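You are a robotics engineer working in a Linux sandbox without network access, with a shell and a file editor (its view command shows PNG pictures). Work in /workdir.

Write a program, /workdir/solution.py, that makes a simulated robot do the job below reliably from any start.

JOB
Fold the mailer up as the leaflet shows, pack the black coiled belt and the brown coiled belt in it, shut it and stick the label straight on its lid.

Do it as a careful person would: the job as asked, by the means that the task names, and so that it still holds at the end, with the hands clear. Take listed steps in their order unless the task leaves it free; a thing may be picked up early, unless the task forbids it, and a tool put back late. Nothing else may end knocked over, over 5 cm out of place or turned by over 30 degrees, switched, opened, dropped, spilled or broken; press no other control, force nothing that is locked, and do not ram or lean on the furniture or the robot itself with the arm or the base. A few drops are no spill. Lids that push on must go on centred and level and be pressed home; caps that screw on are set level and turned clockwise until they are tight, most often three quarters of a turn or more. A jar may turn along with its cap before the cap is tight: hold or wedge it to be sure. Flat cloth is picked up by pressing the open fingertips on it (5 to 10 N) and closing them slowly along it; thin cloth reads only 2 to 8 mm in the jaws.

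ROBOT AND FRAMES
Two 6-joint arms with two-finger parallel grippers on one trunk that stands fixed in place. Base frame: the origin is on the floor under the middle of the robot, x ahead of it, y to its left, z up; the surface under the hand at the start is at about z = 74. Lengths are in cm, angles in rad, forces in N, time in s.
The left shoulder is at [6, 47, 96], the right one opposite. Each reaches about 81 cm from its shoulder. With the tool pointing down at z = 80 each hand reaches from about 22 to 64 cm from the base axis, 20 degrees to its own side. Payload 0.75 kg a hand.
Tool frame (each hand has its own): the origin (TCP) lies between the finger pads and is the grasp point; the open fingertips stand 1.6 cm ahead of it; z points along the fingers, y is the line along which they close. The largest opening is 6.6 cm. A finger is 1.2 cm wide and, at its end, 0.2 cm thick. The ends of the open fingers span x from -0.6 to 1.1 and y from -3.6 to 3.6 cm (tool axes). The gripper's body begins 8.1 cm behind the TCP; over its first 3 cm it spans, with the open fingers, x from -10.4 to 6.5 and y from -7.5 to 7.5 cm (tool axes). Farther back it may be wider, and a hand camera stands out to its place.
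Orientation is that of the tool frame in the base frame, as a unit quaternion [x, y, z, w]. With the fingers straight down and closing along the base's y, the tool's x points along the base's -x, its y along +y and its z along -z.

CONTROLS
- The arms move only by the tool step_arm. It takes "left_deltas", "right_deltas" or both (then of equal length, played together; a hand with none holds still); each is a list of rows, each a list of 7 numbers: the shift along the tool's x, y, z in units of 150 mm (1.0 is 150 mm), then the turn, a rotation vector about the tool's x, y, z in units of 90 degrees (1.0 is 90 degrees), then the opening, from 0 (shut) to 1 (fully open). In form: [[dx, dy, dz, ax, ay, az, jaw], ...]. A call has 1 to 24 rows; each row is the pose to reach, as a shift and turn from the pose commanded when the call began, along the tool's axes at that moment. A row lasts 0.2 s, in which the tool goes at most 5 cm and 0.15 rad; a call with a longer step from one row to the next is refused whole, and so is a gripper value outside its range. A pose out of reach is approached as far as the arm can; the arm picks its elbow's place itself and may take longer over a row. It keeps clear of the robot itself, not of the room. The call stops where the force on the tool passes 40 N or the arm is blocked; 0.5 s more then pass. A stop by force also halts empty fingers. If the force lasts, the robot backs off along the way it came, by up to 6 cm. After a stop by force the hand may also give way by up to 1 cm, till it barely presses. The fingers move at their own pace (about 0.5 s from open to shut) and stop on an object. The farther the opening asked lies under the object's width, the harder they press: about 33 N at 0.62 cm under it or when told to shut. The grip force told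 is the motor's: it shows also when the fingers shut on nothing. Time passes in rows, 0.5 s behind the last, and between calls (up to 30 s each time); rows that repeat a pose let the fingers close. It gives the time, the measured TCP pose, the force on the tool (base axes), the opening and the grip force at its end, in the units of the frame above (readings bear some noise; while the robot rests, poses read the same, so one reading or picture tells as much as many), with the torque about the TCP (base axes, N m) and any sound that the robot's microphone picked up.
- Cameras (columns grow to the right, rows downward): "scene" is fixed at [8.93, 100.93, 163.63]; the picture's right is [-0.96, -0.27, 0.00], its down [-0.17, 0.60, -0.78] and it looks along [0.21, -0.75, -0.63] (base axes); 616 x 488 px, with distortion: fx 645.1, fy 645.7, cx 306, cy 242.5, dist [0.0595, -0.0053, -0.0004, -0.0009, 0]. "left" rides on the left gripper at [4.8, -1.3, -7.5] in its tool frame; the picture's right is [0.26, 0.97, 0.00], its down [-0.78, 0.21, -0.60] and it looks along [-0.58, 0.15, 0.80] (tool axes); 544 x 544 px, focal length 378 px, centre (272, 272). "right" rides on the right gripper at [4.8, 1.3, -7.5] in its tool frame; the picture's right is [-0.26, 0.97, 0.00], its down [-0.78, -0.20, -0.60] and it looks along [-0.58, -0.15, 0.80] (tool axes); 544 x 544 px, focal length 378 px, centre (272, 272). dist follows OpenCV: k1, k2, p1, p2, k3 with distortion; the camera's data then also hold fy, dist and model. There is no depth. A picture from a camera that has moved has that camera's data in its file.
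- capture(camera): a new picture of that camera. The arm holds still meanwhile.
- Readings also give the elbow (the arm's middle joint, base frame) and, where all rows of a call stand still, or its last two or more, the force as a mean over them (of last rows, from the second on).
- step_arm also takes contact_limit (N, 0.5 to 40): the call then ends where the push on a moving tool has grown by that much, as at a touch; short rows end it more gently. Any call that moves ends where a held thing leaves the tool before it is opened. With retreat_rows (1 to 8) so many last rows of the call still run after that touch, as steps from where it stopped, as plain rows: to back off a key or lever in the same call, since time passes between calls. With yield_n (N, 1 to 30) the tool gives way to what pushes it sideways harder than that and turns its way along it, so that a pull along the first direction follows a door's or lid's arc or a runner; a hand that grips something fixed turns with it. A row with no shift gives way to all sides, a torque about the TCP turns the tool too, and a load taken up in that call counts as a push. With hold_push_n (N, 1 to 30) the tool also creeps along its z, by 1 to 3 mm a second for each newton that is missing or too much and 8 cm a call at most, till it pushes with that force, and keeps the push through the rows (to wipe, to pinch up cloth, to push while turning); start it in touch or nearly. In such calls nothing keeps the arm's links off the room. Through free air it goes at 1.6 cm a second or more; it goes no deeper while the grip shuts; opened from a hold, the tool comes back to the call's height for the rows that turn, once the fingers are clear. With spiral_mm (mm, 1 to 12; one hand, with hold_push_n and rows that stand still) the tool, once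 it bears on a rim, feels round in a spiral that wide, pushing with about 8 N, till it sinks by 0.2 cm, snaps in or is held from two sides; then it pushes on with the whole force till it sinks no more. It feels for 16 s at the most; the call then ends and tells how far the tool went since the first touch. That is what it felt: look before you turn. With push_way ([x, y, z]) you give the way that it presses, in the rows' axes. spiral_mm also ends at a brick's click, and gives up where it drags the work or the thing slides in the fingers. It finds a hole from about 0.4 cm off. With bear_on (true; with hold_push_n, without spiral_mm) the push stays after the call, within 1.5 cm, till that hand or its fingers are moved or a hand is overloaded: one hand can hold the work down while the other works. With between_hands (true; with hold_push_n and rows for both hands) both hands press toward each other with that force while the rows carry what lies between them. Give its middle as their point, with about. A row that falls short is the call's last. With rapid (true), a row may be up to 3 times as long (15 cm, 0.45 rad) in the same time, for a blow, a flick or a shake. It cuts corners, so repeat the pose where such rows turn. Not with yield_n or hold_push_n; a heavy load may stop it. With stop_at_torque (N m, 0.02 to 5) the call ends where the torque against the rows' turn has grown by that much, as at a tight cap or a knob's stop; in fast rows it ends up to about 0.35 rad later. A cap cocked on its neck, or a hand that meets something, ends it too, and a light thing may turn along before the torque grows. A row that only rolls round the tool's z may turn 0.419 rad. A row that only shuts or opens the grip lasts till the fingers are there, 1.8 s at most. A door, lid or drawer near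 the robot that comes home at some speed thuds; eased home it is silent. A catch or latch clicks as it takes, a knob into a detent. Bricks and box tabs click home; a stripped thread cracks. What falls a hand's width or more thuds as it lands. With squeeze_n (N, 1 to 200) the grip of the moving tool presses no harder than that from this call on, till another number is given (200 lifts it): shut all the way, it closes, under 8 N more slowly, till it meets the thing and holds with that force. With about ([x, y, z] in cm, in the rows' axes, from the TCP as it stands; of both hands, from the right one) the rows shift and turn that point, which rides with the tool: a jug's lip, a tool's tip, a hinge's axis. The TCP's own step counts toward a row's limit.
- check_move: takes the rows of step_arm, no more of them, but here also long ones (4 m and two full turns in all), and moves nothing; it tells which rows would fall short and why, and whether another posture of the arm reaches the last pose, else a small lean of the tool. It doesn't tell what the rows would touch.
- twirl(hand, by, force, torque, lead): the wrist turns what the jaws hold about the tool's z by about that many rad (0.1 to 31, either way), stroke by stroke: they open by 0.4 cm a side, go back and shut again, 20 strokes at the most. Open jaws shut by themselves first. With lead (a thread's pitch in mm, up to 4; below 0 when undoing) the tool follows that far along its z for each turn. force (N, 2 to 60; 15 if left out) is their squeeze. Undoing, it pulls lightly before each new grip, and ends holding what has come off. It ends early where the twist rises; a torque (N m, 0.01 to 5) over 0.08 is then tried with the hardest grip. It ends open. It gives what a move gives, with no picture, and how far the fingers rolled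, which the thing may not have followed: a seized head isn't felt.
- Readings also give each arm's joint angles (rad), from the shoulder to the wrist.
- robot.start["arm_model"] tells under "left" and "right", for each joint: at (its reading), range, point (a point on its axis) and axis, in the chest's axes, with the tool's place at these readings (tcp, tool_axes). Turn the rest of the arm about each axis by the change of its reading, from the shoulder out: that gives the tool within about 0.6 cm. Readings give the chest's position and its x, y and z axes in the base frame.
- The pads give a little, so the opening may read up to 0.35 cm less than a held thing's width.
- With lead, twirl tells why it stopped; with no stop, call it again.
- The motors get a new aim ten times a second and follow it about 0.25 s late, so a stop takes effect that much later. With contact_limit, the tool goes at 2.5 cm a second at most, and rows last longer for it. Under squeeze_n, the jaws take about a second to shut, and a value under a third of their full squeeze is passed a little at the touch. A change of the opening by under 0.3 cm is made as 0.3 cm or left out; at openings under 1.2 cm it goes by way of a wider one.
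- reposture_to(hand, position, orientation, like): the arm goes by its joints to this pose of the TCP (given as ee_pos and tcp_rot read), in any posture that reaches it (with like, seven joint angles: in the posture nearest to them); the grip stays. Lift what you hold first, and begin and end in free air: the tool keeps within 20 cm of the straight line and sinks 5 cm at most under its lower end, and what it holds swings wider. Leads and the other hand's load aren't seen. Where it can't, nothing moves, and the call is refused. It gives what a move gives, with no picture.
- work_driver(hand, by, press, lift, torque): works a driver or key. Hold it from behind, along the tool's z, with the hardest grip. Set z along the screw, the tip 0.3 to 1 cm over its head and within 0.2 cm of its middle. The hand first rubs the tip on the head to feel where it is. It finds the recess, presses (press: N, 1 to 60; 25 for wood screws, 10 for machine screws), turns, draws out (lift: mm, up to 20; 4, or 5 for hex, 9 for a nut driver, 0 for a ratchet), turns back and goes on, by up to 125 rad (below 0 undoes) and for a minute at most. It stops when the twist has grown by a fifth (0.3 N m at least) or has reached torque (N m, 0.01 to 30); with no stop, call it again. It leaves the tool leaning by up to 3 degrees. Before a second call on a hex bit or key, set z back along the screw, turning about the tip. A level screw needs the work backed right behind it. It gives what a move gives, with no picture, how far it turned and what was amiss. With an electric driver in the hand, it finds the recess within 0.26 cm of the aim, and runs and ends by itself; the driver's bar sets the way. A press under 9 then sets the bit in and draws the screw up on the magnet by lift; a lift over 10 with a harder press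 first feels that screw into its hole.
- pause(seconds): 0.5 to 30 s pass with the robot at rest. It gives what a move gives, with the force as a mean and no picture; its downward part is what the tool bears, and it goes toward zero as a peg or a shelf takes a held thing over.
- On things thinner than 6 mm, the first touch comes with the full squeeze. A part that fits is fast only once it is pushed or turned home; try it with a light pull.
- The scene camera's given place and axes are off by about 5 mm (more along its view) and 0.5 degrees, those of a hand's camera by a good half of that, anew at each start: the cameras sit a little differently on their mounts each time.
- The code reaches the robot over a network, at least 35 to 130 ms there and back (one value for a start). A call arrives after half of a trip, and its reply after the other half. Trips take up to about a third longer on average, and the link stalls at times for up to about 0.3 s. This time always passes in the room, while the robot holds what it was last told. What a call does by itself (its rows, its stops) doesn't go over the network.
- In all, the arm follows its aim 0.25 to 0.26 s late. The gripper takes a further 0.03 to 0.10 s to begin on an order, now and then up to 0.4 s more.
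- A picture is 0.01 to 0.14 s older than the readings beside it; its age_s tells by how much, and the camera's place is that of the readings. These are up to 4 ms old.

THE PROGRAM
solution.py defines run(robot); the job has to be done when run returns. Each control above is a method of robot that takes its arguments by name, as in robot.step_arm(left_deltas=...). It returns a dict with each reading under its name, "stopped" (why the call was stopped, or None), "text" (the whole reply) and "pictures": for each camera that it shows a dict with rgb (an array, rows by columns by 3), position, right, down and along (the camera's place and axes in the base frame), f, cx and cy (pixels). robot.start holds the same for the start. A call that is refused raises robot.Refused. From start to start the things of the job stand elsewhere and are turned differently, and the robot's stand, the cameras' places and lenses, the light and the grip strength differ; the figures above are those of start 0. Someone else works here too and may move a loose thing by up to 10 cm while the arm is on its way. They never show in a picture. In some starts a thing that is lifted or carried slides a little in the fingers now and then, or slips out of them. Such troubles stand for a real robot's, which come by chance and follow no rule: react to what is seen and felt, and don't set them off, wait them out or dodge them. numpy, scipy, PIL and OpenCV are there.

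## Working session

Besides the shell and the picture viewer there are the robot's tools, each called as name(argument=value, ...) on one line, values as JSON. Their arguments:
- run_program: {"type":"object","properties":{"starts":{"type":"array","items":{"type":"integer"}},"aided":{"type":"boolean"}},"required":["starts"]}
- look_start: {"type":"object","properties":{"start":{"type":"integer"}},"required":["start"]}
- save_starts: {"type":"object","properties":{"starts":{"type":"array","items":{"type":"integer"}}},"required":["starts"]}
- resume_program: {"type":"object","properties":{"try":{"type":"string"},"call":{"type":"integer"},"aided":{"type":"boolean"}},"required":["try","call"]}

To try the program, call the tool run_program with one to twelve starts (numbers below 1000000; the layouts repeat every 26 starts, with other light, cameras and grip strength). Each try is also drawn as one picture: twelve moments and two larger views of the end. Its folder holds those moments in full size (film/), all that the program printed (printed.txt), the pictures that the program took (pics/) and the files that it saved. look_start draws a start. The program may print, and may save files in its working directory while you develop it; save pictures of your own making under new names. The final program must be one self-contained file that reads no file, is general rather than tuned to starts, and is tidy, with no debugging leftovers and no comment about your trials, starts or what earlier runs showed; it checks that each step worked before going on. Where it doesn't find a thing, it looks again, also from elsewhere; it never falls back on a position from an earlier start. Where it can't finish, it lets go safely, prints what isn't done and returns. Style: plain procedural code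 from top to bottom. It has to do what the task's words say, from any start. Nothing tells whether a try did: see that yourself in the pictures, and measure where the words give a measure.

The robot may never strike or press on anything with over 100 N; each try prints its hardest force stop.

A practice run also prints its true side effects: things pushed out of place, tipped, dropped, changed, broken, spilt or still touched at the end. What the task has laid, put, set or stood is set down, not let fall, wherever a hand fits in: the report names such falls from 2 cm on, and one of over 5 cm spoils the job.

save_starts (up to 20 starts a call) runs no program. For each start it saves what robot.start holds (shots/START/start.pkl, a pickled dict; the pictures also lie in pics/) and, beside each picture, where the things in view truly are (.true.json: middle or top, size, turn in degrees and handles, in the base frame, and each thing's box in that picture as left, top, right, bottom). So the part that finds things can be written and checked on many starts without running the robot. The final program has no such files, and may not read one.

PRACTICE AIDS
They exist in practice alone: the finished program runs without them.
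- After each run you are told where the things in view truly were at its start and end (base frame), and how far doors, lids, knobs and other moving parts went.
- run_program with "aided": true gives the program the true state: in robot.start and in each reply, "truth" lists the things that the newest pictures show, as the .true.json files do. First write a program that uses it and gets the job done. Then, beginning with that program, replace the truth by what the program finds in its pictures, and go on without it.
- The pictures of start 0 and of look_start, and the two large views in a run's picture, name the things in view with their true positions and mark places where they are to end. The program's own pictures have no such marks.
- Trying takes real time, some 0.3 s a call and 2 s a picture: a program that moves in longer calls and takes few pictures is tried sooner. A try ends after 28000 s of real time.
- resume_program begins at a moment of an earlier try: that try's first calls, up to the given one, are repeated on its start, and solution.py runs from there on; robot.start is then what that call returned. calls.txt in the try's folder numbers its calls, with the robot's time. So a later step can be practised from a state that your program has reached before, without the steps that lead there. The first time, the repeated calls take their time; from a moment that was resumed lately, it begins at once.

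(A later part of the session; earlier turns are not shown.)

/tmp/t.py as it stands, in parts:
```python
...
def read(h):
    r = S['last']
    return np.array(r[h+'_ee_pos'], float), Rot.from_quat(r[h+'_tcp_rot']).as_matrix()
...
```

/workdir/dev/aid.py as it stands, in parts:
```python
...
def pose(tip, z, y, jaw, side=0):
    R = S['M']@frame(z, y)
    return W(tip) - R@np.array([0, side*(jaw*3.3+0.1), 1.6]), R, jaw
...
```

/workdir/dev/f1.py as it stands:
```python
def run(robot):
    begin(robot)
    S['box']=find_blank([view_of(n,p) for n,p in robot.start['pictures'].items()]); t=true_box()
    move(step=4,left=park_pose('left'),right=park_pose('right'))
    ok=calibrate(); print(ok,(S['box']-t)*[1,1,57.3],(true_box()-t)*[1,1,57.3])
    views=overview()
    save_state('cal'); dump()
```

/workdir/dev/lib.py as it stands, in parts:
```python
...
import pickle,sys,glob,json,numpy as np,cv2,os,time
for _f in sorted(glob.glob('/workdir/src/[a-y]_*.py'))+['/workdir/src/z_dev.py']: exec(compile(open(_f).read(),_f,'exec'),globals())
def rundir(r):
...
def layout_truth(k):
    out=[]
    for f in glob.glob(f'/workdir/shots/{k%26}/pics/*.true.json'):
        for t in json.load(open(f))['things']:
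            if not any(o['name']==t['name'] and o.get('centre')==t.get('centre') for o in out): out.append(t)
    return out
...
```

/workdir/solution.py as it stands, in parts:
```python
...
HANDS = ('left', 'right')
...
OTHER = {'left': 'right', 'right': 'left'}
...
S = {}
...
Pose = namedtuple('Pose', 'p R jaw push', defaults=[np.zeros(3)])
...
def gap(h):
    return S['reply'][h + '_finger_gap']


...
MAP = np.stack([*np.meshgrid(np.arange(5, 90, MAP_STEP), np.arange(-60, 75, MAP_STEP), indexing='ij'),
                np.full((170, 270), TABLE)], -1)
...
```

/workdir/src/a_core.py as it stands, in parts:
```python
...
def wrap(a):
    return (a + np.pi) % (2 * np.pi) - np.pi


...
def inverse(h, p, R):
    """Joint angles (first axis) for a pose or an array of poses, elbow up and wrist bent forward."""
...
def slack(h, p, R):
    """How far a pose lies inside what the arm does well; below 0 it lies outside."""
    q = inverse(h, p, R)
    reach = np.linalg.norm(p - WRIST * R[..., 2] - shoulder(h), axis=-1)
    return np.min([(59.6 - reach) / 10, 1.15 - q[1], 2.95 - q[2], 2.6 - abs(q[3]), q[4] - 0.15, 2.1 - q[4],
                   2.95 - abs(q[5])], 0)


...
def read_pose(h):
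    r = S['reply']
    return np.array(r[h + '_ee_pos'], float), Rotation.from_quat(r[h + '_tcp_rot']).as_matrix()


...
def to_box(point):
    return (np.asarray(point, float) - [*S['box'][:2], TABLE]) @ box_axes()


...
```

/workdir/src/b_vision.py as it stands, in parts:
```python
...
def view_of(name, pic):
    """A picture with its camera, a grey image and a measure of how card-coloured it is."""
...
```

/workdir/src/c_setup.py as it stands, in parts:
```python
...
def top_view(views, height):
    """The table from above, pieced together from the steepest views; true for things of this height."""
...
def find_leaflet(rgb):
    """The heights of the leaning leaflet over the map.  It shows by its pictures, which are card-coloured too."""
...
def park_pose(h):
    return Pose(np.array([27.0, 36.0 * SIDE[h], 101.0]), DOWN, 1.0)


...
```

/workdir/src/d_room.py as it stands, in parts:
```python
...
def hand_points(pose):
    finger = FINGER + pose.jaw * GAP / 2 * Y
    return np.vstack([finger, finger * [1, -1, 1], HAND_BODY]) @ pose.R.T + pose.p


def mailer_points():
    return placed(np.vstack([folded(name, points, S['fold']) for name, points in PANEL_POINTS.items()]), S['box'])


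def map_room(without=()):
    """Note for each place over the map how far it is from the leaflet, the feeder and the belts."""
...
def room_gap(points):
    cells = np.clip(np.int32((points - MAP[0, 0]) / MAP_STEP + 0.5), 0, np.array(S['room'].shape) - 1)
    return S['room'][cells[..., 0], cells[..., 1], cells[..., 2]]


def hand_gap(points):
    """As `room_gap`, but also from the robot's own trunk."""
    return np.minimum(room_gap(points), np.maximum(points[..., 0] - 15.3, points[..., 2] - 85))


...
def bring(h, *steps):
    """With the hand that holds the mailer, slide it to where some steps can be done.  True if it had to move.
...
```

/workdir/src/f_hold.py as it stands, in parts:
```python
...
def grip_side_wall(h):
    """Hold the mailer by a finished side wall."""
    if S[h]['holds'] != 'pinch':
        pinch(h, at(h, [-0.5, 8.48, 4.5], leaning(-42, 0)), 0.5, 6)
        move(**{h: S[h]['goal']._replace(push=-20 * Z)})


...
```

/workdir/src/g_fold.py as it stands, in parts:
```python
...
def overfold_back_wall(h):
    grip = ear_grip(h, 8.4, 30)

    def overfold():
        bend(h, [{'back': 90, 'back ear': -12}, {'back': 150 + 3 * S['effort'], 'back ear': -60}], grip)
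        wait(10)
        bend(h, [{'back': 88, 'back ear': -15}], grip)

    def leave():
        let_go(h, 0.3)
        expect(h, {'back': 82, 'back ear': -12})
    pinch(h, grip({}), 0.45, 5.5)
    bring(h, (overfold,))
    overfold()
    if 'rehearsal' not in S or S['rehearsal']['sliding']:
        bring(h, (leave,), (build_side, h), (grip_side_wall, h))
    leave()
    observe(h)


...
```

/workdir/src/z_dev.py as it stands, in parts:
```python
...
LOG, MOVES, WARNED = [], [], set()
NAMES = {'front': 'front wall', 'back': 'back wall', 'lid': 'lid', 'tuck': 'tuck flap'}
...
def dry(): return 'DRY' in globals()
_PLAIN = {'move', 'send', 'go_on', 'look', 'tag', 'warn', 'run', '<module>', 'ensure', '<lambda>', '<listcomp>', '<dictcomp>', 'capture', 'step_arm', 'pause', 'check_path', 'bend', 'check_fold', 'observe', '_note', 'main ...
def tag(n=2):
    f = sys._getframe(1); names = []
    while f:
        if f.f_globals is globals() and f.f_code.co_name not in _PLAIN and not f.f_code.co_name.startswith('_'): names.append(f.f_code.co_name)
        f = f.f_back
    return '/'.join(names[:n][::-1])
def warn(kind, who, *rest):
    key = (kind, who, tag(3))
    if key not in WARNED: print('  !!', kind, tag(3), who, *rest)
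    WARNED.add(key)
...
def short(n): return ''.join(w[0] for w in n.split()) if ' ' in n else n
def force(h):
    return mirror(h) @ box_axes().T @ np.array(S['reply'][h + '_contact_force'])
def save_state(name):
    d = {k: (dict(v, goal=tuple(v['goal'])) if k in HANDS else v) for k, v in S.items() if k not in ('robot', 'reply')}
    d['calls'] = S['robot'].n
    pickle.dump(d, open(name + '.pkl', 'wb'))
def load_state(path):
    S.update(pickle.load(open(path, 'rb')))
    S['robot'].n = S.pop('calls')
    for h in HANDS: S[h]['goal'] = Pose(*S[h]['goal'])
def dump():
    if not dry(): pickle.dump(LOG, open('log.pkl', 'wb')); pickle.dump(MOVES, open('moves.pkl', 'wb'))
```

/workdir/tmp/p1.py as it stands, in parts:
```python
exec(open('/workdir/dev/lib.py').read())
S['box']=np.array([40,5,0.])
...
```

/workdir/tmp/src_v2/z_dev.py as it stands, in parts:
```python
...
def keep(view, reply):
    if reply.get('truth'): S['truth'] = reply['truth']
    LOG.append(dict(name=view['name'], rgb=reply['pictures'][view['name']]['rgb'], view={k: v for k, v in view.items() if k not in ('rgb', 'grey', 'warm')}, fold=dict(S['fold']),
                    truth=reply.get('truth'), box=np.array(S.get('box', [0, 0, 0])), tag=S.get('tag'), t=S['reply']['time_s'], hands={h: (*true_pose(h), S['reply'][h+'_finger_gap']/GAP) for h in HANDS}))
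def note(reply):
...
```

```bash
cd /workdir && python3 - <<'E'
s=open('/workdir/src/g_fold.py').read()
s=s.replace("""    if 'rehearsal' not in S or S['rehearsal']['sliding']:
        bring(h, (leave,), (build_side, h), (grip_side_wall, h))
""","""    bring(h, (leave,), (build_side, h), (grip_side_wall, h))
""")
open('/workdir/src/g_fold.py','w').write(s)
s=open('/workdir/src/z_dev.py').read()
s=s.replace("_PLAIN = {'move',","_PLAIN = {'do', 'note', 'peek', 'watch', 'track', 'bring', 'best_place', 'rehearse', 'move',")
s+='''def real(): return 'rehearsal' not in S
def note(*a):
    if real() and not dry(): print('   ', tag(), *[round(float(x), 2) if isinstance(x, (float, np.floating)) else x for x in a])
def truth_of(entries):
    seen = {}
    for e in entries:
        for t in e['truth'] or []:
            if t['name'] != 'coiled belt': seen[t['name']] = t
    fold = {n: seen['mailer ' + k]['now'] for n, k in NAMES.items() if 'mailer ' + k in seen}
    m = seen.get('mailer')
    return fold, m and np.array([*m['centre'][:2], np.radians(m['yaw'] + 90)]), m and m['tilt'], seen
def fold_text(f): return ' '.join('%s=%.0f' % (short(n), a) for n, a in f.items() if abs(a) > 0.9)
def peek(what, h):
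    if real() and not dry() and AIDED():
        look(h); f, b, tilt, _ = truth_of(LOG[-1:]); print('    peek', what, fold_text(f), 'F', force(h), 'gap', gap(h))
def AIDED(): return bool(S.get('truth') or S['robot'].start.get('truth'))
USE = dict(track=False, belt=False, label=False)
_track, _measure_belt, _measure_label, _calibrate, _best_place = track, measure_belt, measure_label, calibrate, best_place
def calibrate():
    views = _calibrate()
    if AIDED(): S['gauge'] = S['box'] - truth_of(LOG)[1]
    return views
def track(views):
    if dry(): return
    before, old = dict(S['fold']), S['box']
    for e in LOG[-len(views):]: e['group'] = S['robot'].n
    if USE['track'] or not AIDED(): _track(views)
    text = ''
    if AIDED():
        f, b, tilt, _ = truth_of(LOG[-len(views):])
        if b is not None: b = b + S['gauge']; b[2] = old[2] + wrap(b[2] - old[2])
        if USE['track']: text = ' ERR %s %s' % (None if b is None else (S['box'] - b) * [1, 1, 57.3], ' '.join('%s%+.0f' % (short(n), S['fold'][n] - a) for n, a in f.items() if abs(S['fold'][n] - a) > 5))
        else:
            S['fold'] = {**S['fold'], **f}
            if b is not None: S['box'] = b
        if tilt: text += ' tilt %s' % tilt
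    print('%s t=%.0f #%d moved %s |' % (tag(), S['reply']['time_s'], S['robot'].n, np.round((S['box'] - old) * [1, 1, 57.3], 1)), ' '.join('%s=%.0f' % (short(n), a) for n, a in S['fold'].items() if abs(a - before[n]) > 2.5), text)
    save_state('s%d' % S['robot'].n)
def measure_belt(view, place):
    if dry(): return place, 20.
    LOG[-1]['belt'] = place
    if USE['belt'] or not AIDED(): return _measure_belt(view, place)
    B = [t for t in LOG[-1]['truth'] or [] if t['name'] == 'coiled belt' and np.linalg.norm(t['centre'][:2] - place) < 3]
    return (B[0]['centre'][:2] + S['gauge'][:2], B[0]['yaw']) if B else (place, None)
def measure_label(view):
    if dry(): return True
    LOG[-1]['label'] = S['label']
    if USE['label'] or not AIDED(): return _measure_label(view)
    t = truth_of(LOG)[3]['label']; S['label'] = np.r_[t['centre'][:2] + S['gauge'][:2], np.radians(t['yaw'] + 90)]
    return True
def best_place(h, steps, turning):
    new = _best_place(h, steps, turning); t = S.pop('terms')[:, int(new is not S['box'])]
    if real() and (new is not S['box'] or t.sum() > 0.5): print('  >>', tag(1), steps[0][0].__name__, np.round(new * [1, 1, 57.3], 1), t if t.sum() > 0.3 else '')
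    return new
'''
s=s.replace("d = {k: (dict(v, goal=tuple(v['goal'])) if k in HANDS else v) for k, v in S.items() if k not in ('robot', 'reply')}","d = {k: (dict(v, goal=tuple(v['goal'])) if k in HANDS else v) for k, v in S.items() if k not in ('robot', 'reply', 'room')}")
s=s.replace("    for h in HANDS: S[h]['goal'] = Pose(*S[h]['goal'])\n","    for h in HANDS: S[h]['goal'] = Pose(*S[h]['goal'])\n    if 'leaflet' in S: map_room()\n")
open('/workdir/src/z_dev.py','w').write(s)
E
cat > dev/mkdry.py <<'E'
exec(open('/workdir/dev/lib.py').read())
out={}
RED={0:(43.4,30.8),2:(38.4,35.8),8:(43.4,25.8),12:(38.4,30.8),14:(43.4,40.8),21:(38.4,40.8),25:(69,10.5),1:(43.4,30.8),10:(48.4,30.8)}
tiles=[]
for k in range(26):
    st=pickle.load(open(f'/workdir/shots/{k}/start.pkl','rb')); S['white']={}
    V=[view_of(n,p) for n,p in st['pictures'].items()]; tr=layout_truth(k)
    m=[x for x in tr if x['name']=='mailer'][0]; lab=[x for x in tr if x['name']=='label'][0]
    S['box']=np.array([*m['centre'][:2],np.radians(m['yaw']+90)]); S['edge']=(np.array([1.,0]),18.5) if k!=25 else (np.array([.71,-.71]),17.)
    B=[x for x in tr if x['name']=='coiled belt']; t=[np.array(x['centre'][:2]) for x in B if x['yaw']!=-130]; r=[np.array(x['centre'][:2]) for x in B if x['yaw']==-130]
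    sc=[v for v in V if v['name']=='scene']
    red=r[0] if r else np.array(RED[k]) if k in RED else None
    if red is None:
        im=top_view(sc,1.8); m=cv2.blur(np.float32(im[...,0]>1.8*im[...,1]+0.02),(7,7)); red=MAP[np.unravel_index(m.argmax(),m.shape)][:2]
    S['belts']=dict(black=t[0],brown=t[1],red=red); flat=top_view(sc,0)
    out[k]=dict(box=S['box'],edge=S['edge'],belts=S['belts'],label=np.r_[lab['centre'][:2],np.radians(lab['yaw']+90)],leaflet=find_leaflet(flat))
    xs=MAP[out[k]['leaflet']>0]; print(k,len(t),red,xs[:,0].min() if len(xs) else None,end=' | ')
pickle.dump(out,open('/workdir/tmp/layouts.pkl','wb'))
E
cat > dev/dry.py <<'E'
"""dry run of the whole job on an ideal robot: python3 dev/dry.py LAYOUT... [-v]"""
exec(open('/workdir/dev/lib.py').read())
DRY=True; LAY=pickle.load(open('/workdir/tmp/layouts.pkl','rb')); VERBOSE='-v' in sys.argv
class Fake:
    class Refused(Exception): pass
    def __init__(s,k):
        s.r=pickle.load(open('/workdir/shots/%d/start.pkl'%k,'rb')); s.pose={h:park_pose(h)[:2] for h in HANDS}; s.start=s.reply(); s.calls=0
    def reply(s):
        for h in HANDS: s.r[h+'_ee_pos']=list(s.pose[h][0]); s.r[h+'_tcp_rot']=list(Rotation.from_matrix(s.pose[h][1]).as_quat())
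        s.r['stopped']=None; return dict(s.r)
    def step_arm(s,**k):
        s.calls+=1
        for h in HANDS:
            rows=k.get(h+'_deltas')
            if rows:
                p,R=s.pose[h]; a=np.array(rows); b=np.vstack([np.zeros(7),a]); Q=Rotation.from_rotvec(b[:,3:6]*np.pi/2)
                if np.linalg.norm(np.diff(b[:,:3],axis=0),axis=1).max()*15>5 or (Q[:-1].inv()*Q[1:]).magnitude().max()>0.15: warn('REFUSED',h)
                s.pose[h]=(p+R@a[-1,:3]*15,R@Q[-1].as_matrix()); s.r[h+'_finger_gap']=5.1 if abs(a[-1,6]-0.65)<1e-6 else a[-1,6]*6.59; n=len(a)
        s.r['time_s']+=0.2*n+0.6; return s.reply()
    def pause(s,seconds): s.r['time_s']+=seconds; return s.reply()
def command_for(h,pose): return pose.p,pose.R
def look(name): S['pics']=S.get('pics',0)+1; return None
def find_belts(views): return dict(S['belts'])
def check_path(h,path):
    t=tag(9); pts=np.array([hand_points(p) for p in path[::-1][::2]]); P=np.array([p.p for p in path]); R=np.array([p.R for p in path])
    sl=slack(h,P,R)
    if sl.min()<0.02: i=sl.argmin(); warn('SLACK',h,round(sl.min(),2),P[i],inverse(h,P[i],R[i]))
    g=hand_gap(pts)
    if g.min()<0.7 and not ('label' in t and 'travel' not in t): warn('ROOM',h,round(g.min(),1),pts[np.unravel_index(g.argmin(),g.shape)])
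    g=cKDTree(hand_points(S[OTHER[h]]['goal'])).query(pts,distance_upper_bound=3)[0]
    if g.min()<0.9: warn('HANDS',h,round(g.min(),1))
    if 'travel' in t:
        g=cKDTree(mailer_points()).query(pts,distance_upper_bound=3)[0]
        if g.min()<0.6: i=np.unravel_index(g.argmin(),g.shape); warn('BOX',h,round(g.min(),1),'row',len(path)-2*i[0],'of',len(path),to_box(pts[i]))
    g=room_gap(mailer_points())
    if g.min()<0.3: warn('CARD','',round(g.min(),1),mailer_points()[g.argmin()])
_print=print
def print(*a,**k):
    if VERBOSE or not str(a[0]).startswith('  >>'): _print(*a,**k)
def get_ready(): S.update(copy.deepcopy(LAY[K])); map_room()
_move_belt=move_belt
def move_belt(colour,busy):
    a=S['belts'][colour]; _move_belt(colour,busy); print('  >> belt',a,S['belts'][colour])
for K in [int(a) for a in sys.argv[1:] if a.isdigit()]:
    WARNED.clear(); r=Fake(K); t0=time.time(); _print('== layout',K)
    try: run(r)
    except Trouble as e: _print('TROUBLE',e)
    if VERBOSE: _print('calls',r.calls,'pics',S.get('pics'),'time',round(r.r['time_s']),'cpu',round(time.time()-t0))
E
python3 dev/mkdry.py; echo; python3 dev/dry.py 20 -v
```

```text
0 2 [43.4 30.8] 64.5 | 1 2 [43.4 30.8] 58.0 | 2 2 [38.4 35.8] 53.5 | 3 2 [43.4 35.8] 60.5 | 4 2 [39.5 35.5] 60.0 | 5 2 [47.5 32. ] 64.5 | 6 2 [47.  31.5] 62.5 | 7 2 [43.4 45.8] 62.5 | 8 2 [43.4 25.8] 62.5 | 9 2 [43.4 30.8] 63.0 | 10 2 [48.4 30.8] 64.5 | 11 2 [43.4 30.8] 59.5 | 12 2 [38.4 30.8] 56.0 | 13 2 [48.4 35.8] 67.0 | 14 2 [43.4 40.8] 65.0 | 15 2 [44.5 40. ] 63.0 | 16 2 [43.4 30.8] 54.0 | 17 2 [43.4 40.8] 64.5 | 18 2 [43.4 35.8] 59.0 | 19 2 [48.4 40.8] 70.0 | 20 2 [48.4 30.8] 69.0 | 21 2 [38.4 40.8] 53.5 | 22 2 [43. 35.] 59.0 | 23 2 [48.5 35.5] 67.5 | 24 2 [43.4 40.8] 61.5 | 25 2 [69.  10.5] 47.0 | 
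== layout 20
  >> raise_back_wall crease_back_wall [40.8  0.6 -2. ] 
Trying to lock the left wall: press side wall did not work
Trying to lock the left wall: press side wall did not work
  >> build_side fold_ears [40.8  5.6  2. ] 
  >> build_side lift_side_wall [41.8 10.6 10. ] 
  >> build_side roll_side_wall [39.8  7.6  6. ] 
  !! HANDS fold_mailer/build_side/roll_side_wall right 0.4
Trying to lock the right wall: press side wall did not work
Trying to lock the right wall: press side wall did not work
calls 420 pics 91 time 1269 cpu 39
```

```bash
cd /workdir && sed -i "s/s.r\['time_s'\]+=0.2\*n+0.6; return s.reply()/s.r['time_s']+=0.2*n+0.6; return {**s.reply(), **({'heard':'click'} if 'press_side' in tag(5) else {})}/" dev/dry.py && sed -i 's/pinch(h, at(h, \[-0.5, 8.48, 4.5\], leaning(-42, 0)), 0.5, 6)/pinch(h, at(h, [-1.3, 8.48, 4.5], leaning(-44, 0)), 0.5, 6)/' src/f_hold.py
export OMP_NUM_THREADS=1 OPENBLAS_NUM_THREADS=1
(python3 dev/dry.py 0 1 2 3 4 5 6 7 8 9 10 11 12 -v > tmp/d1.txt 2>&1 &) ; timeout 570 python3 dev/dry.py 13 14 15 16 17 18 19 20 21 22 23 24 25 -v > tmp/d2.txt 2>&1; grep -c . tmp/d1.txt tmp/d2.txt; cat tmp/d1.txt tmp/d2.txt | grep -v '>>' | grep -v calls | sed 's/fold_mailer\///; s/  */ /g' | cut -c1-150
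```

```text
tmp/d1.txt:0
tmp/d2.txt:28
== layout 13
Traceback (most recent call last):
 File "/workdir/dev/dry.py", line 46, in <module>
 try: run(r)
 ~~~^^^
 File "/workdir/src/y_main.py", line 74, in run
 step()
 ~~~~^^
 File "/workdir/src/y_main.py", line 40, in clear_belts_away
 ensure(f'put the {colour} belt aside', lambda: busy.query(S['belts'][colour])[0] > 4.2, move_belt, colour, busy)
 ~~~~~~^^^^^^^^^^^^^^^^^^^^^^^^^^^^^^^^^^^^^^^^^^^^^^^^^^^^^^^^^^^^^^^^^^^^^^^^^^^^^^^^^^^^^^^^^^^^^^^^^^^^^^^^^^
 File "/workdir/src/y_main.py", line 21, in ensure
 step(*args)
 ~~~~^^^^^^^
 File "/workdir/dev/dry.py", line 43, in move_belt
 File "/workdir/src/h_pack.py", line 89, in move_belt
 place = parking_place(colour, busy)
 File "/workdir/src/h_pack.py", line 83, in parking_place
 + 50 * lack(np.max([slack(h, places + 3 * Z, DOWN) for h in HANDS], 0), 0.3) + lack(places[:, 0], 28))
 ~~~~~^^^^^^^^^^^^^^^^^^^^^^^^^
 File "/workdir/src/a_core.py", line 111, in slack
 q = inverse(h, p, R)
 File "/workdir/src/a_core.py", line 103, in inverse
 out, side = np.cos(q0) * E[0] + np.sin(q0) * E[1], np.cos(q0) * E[1] - np.sin(q0) * E[0]
 ~~~~~~~~~~~^~~~~~
ValueError: operands could not be broadcast together with shapes (2924,) (3,) 
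```

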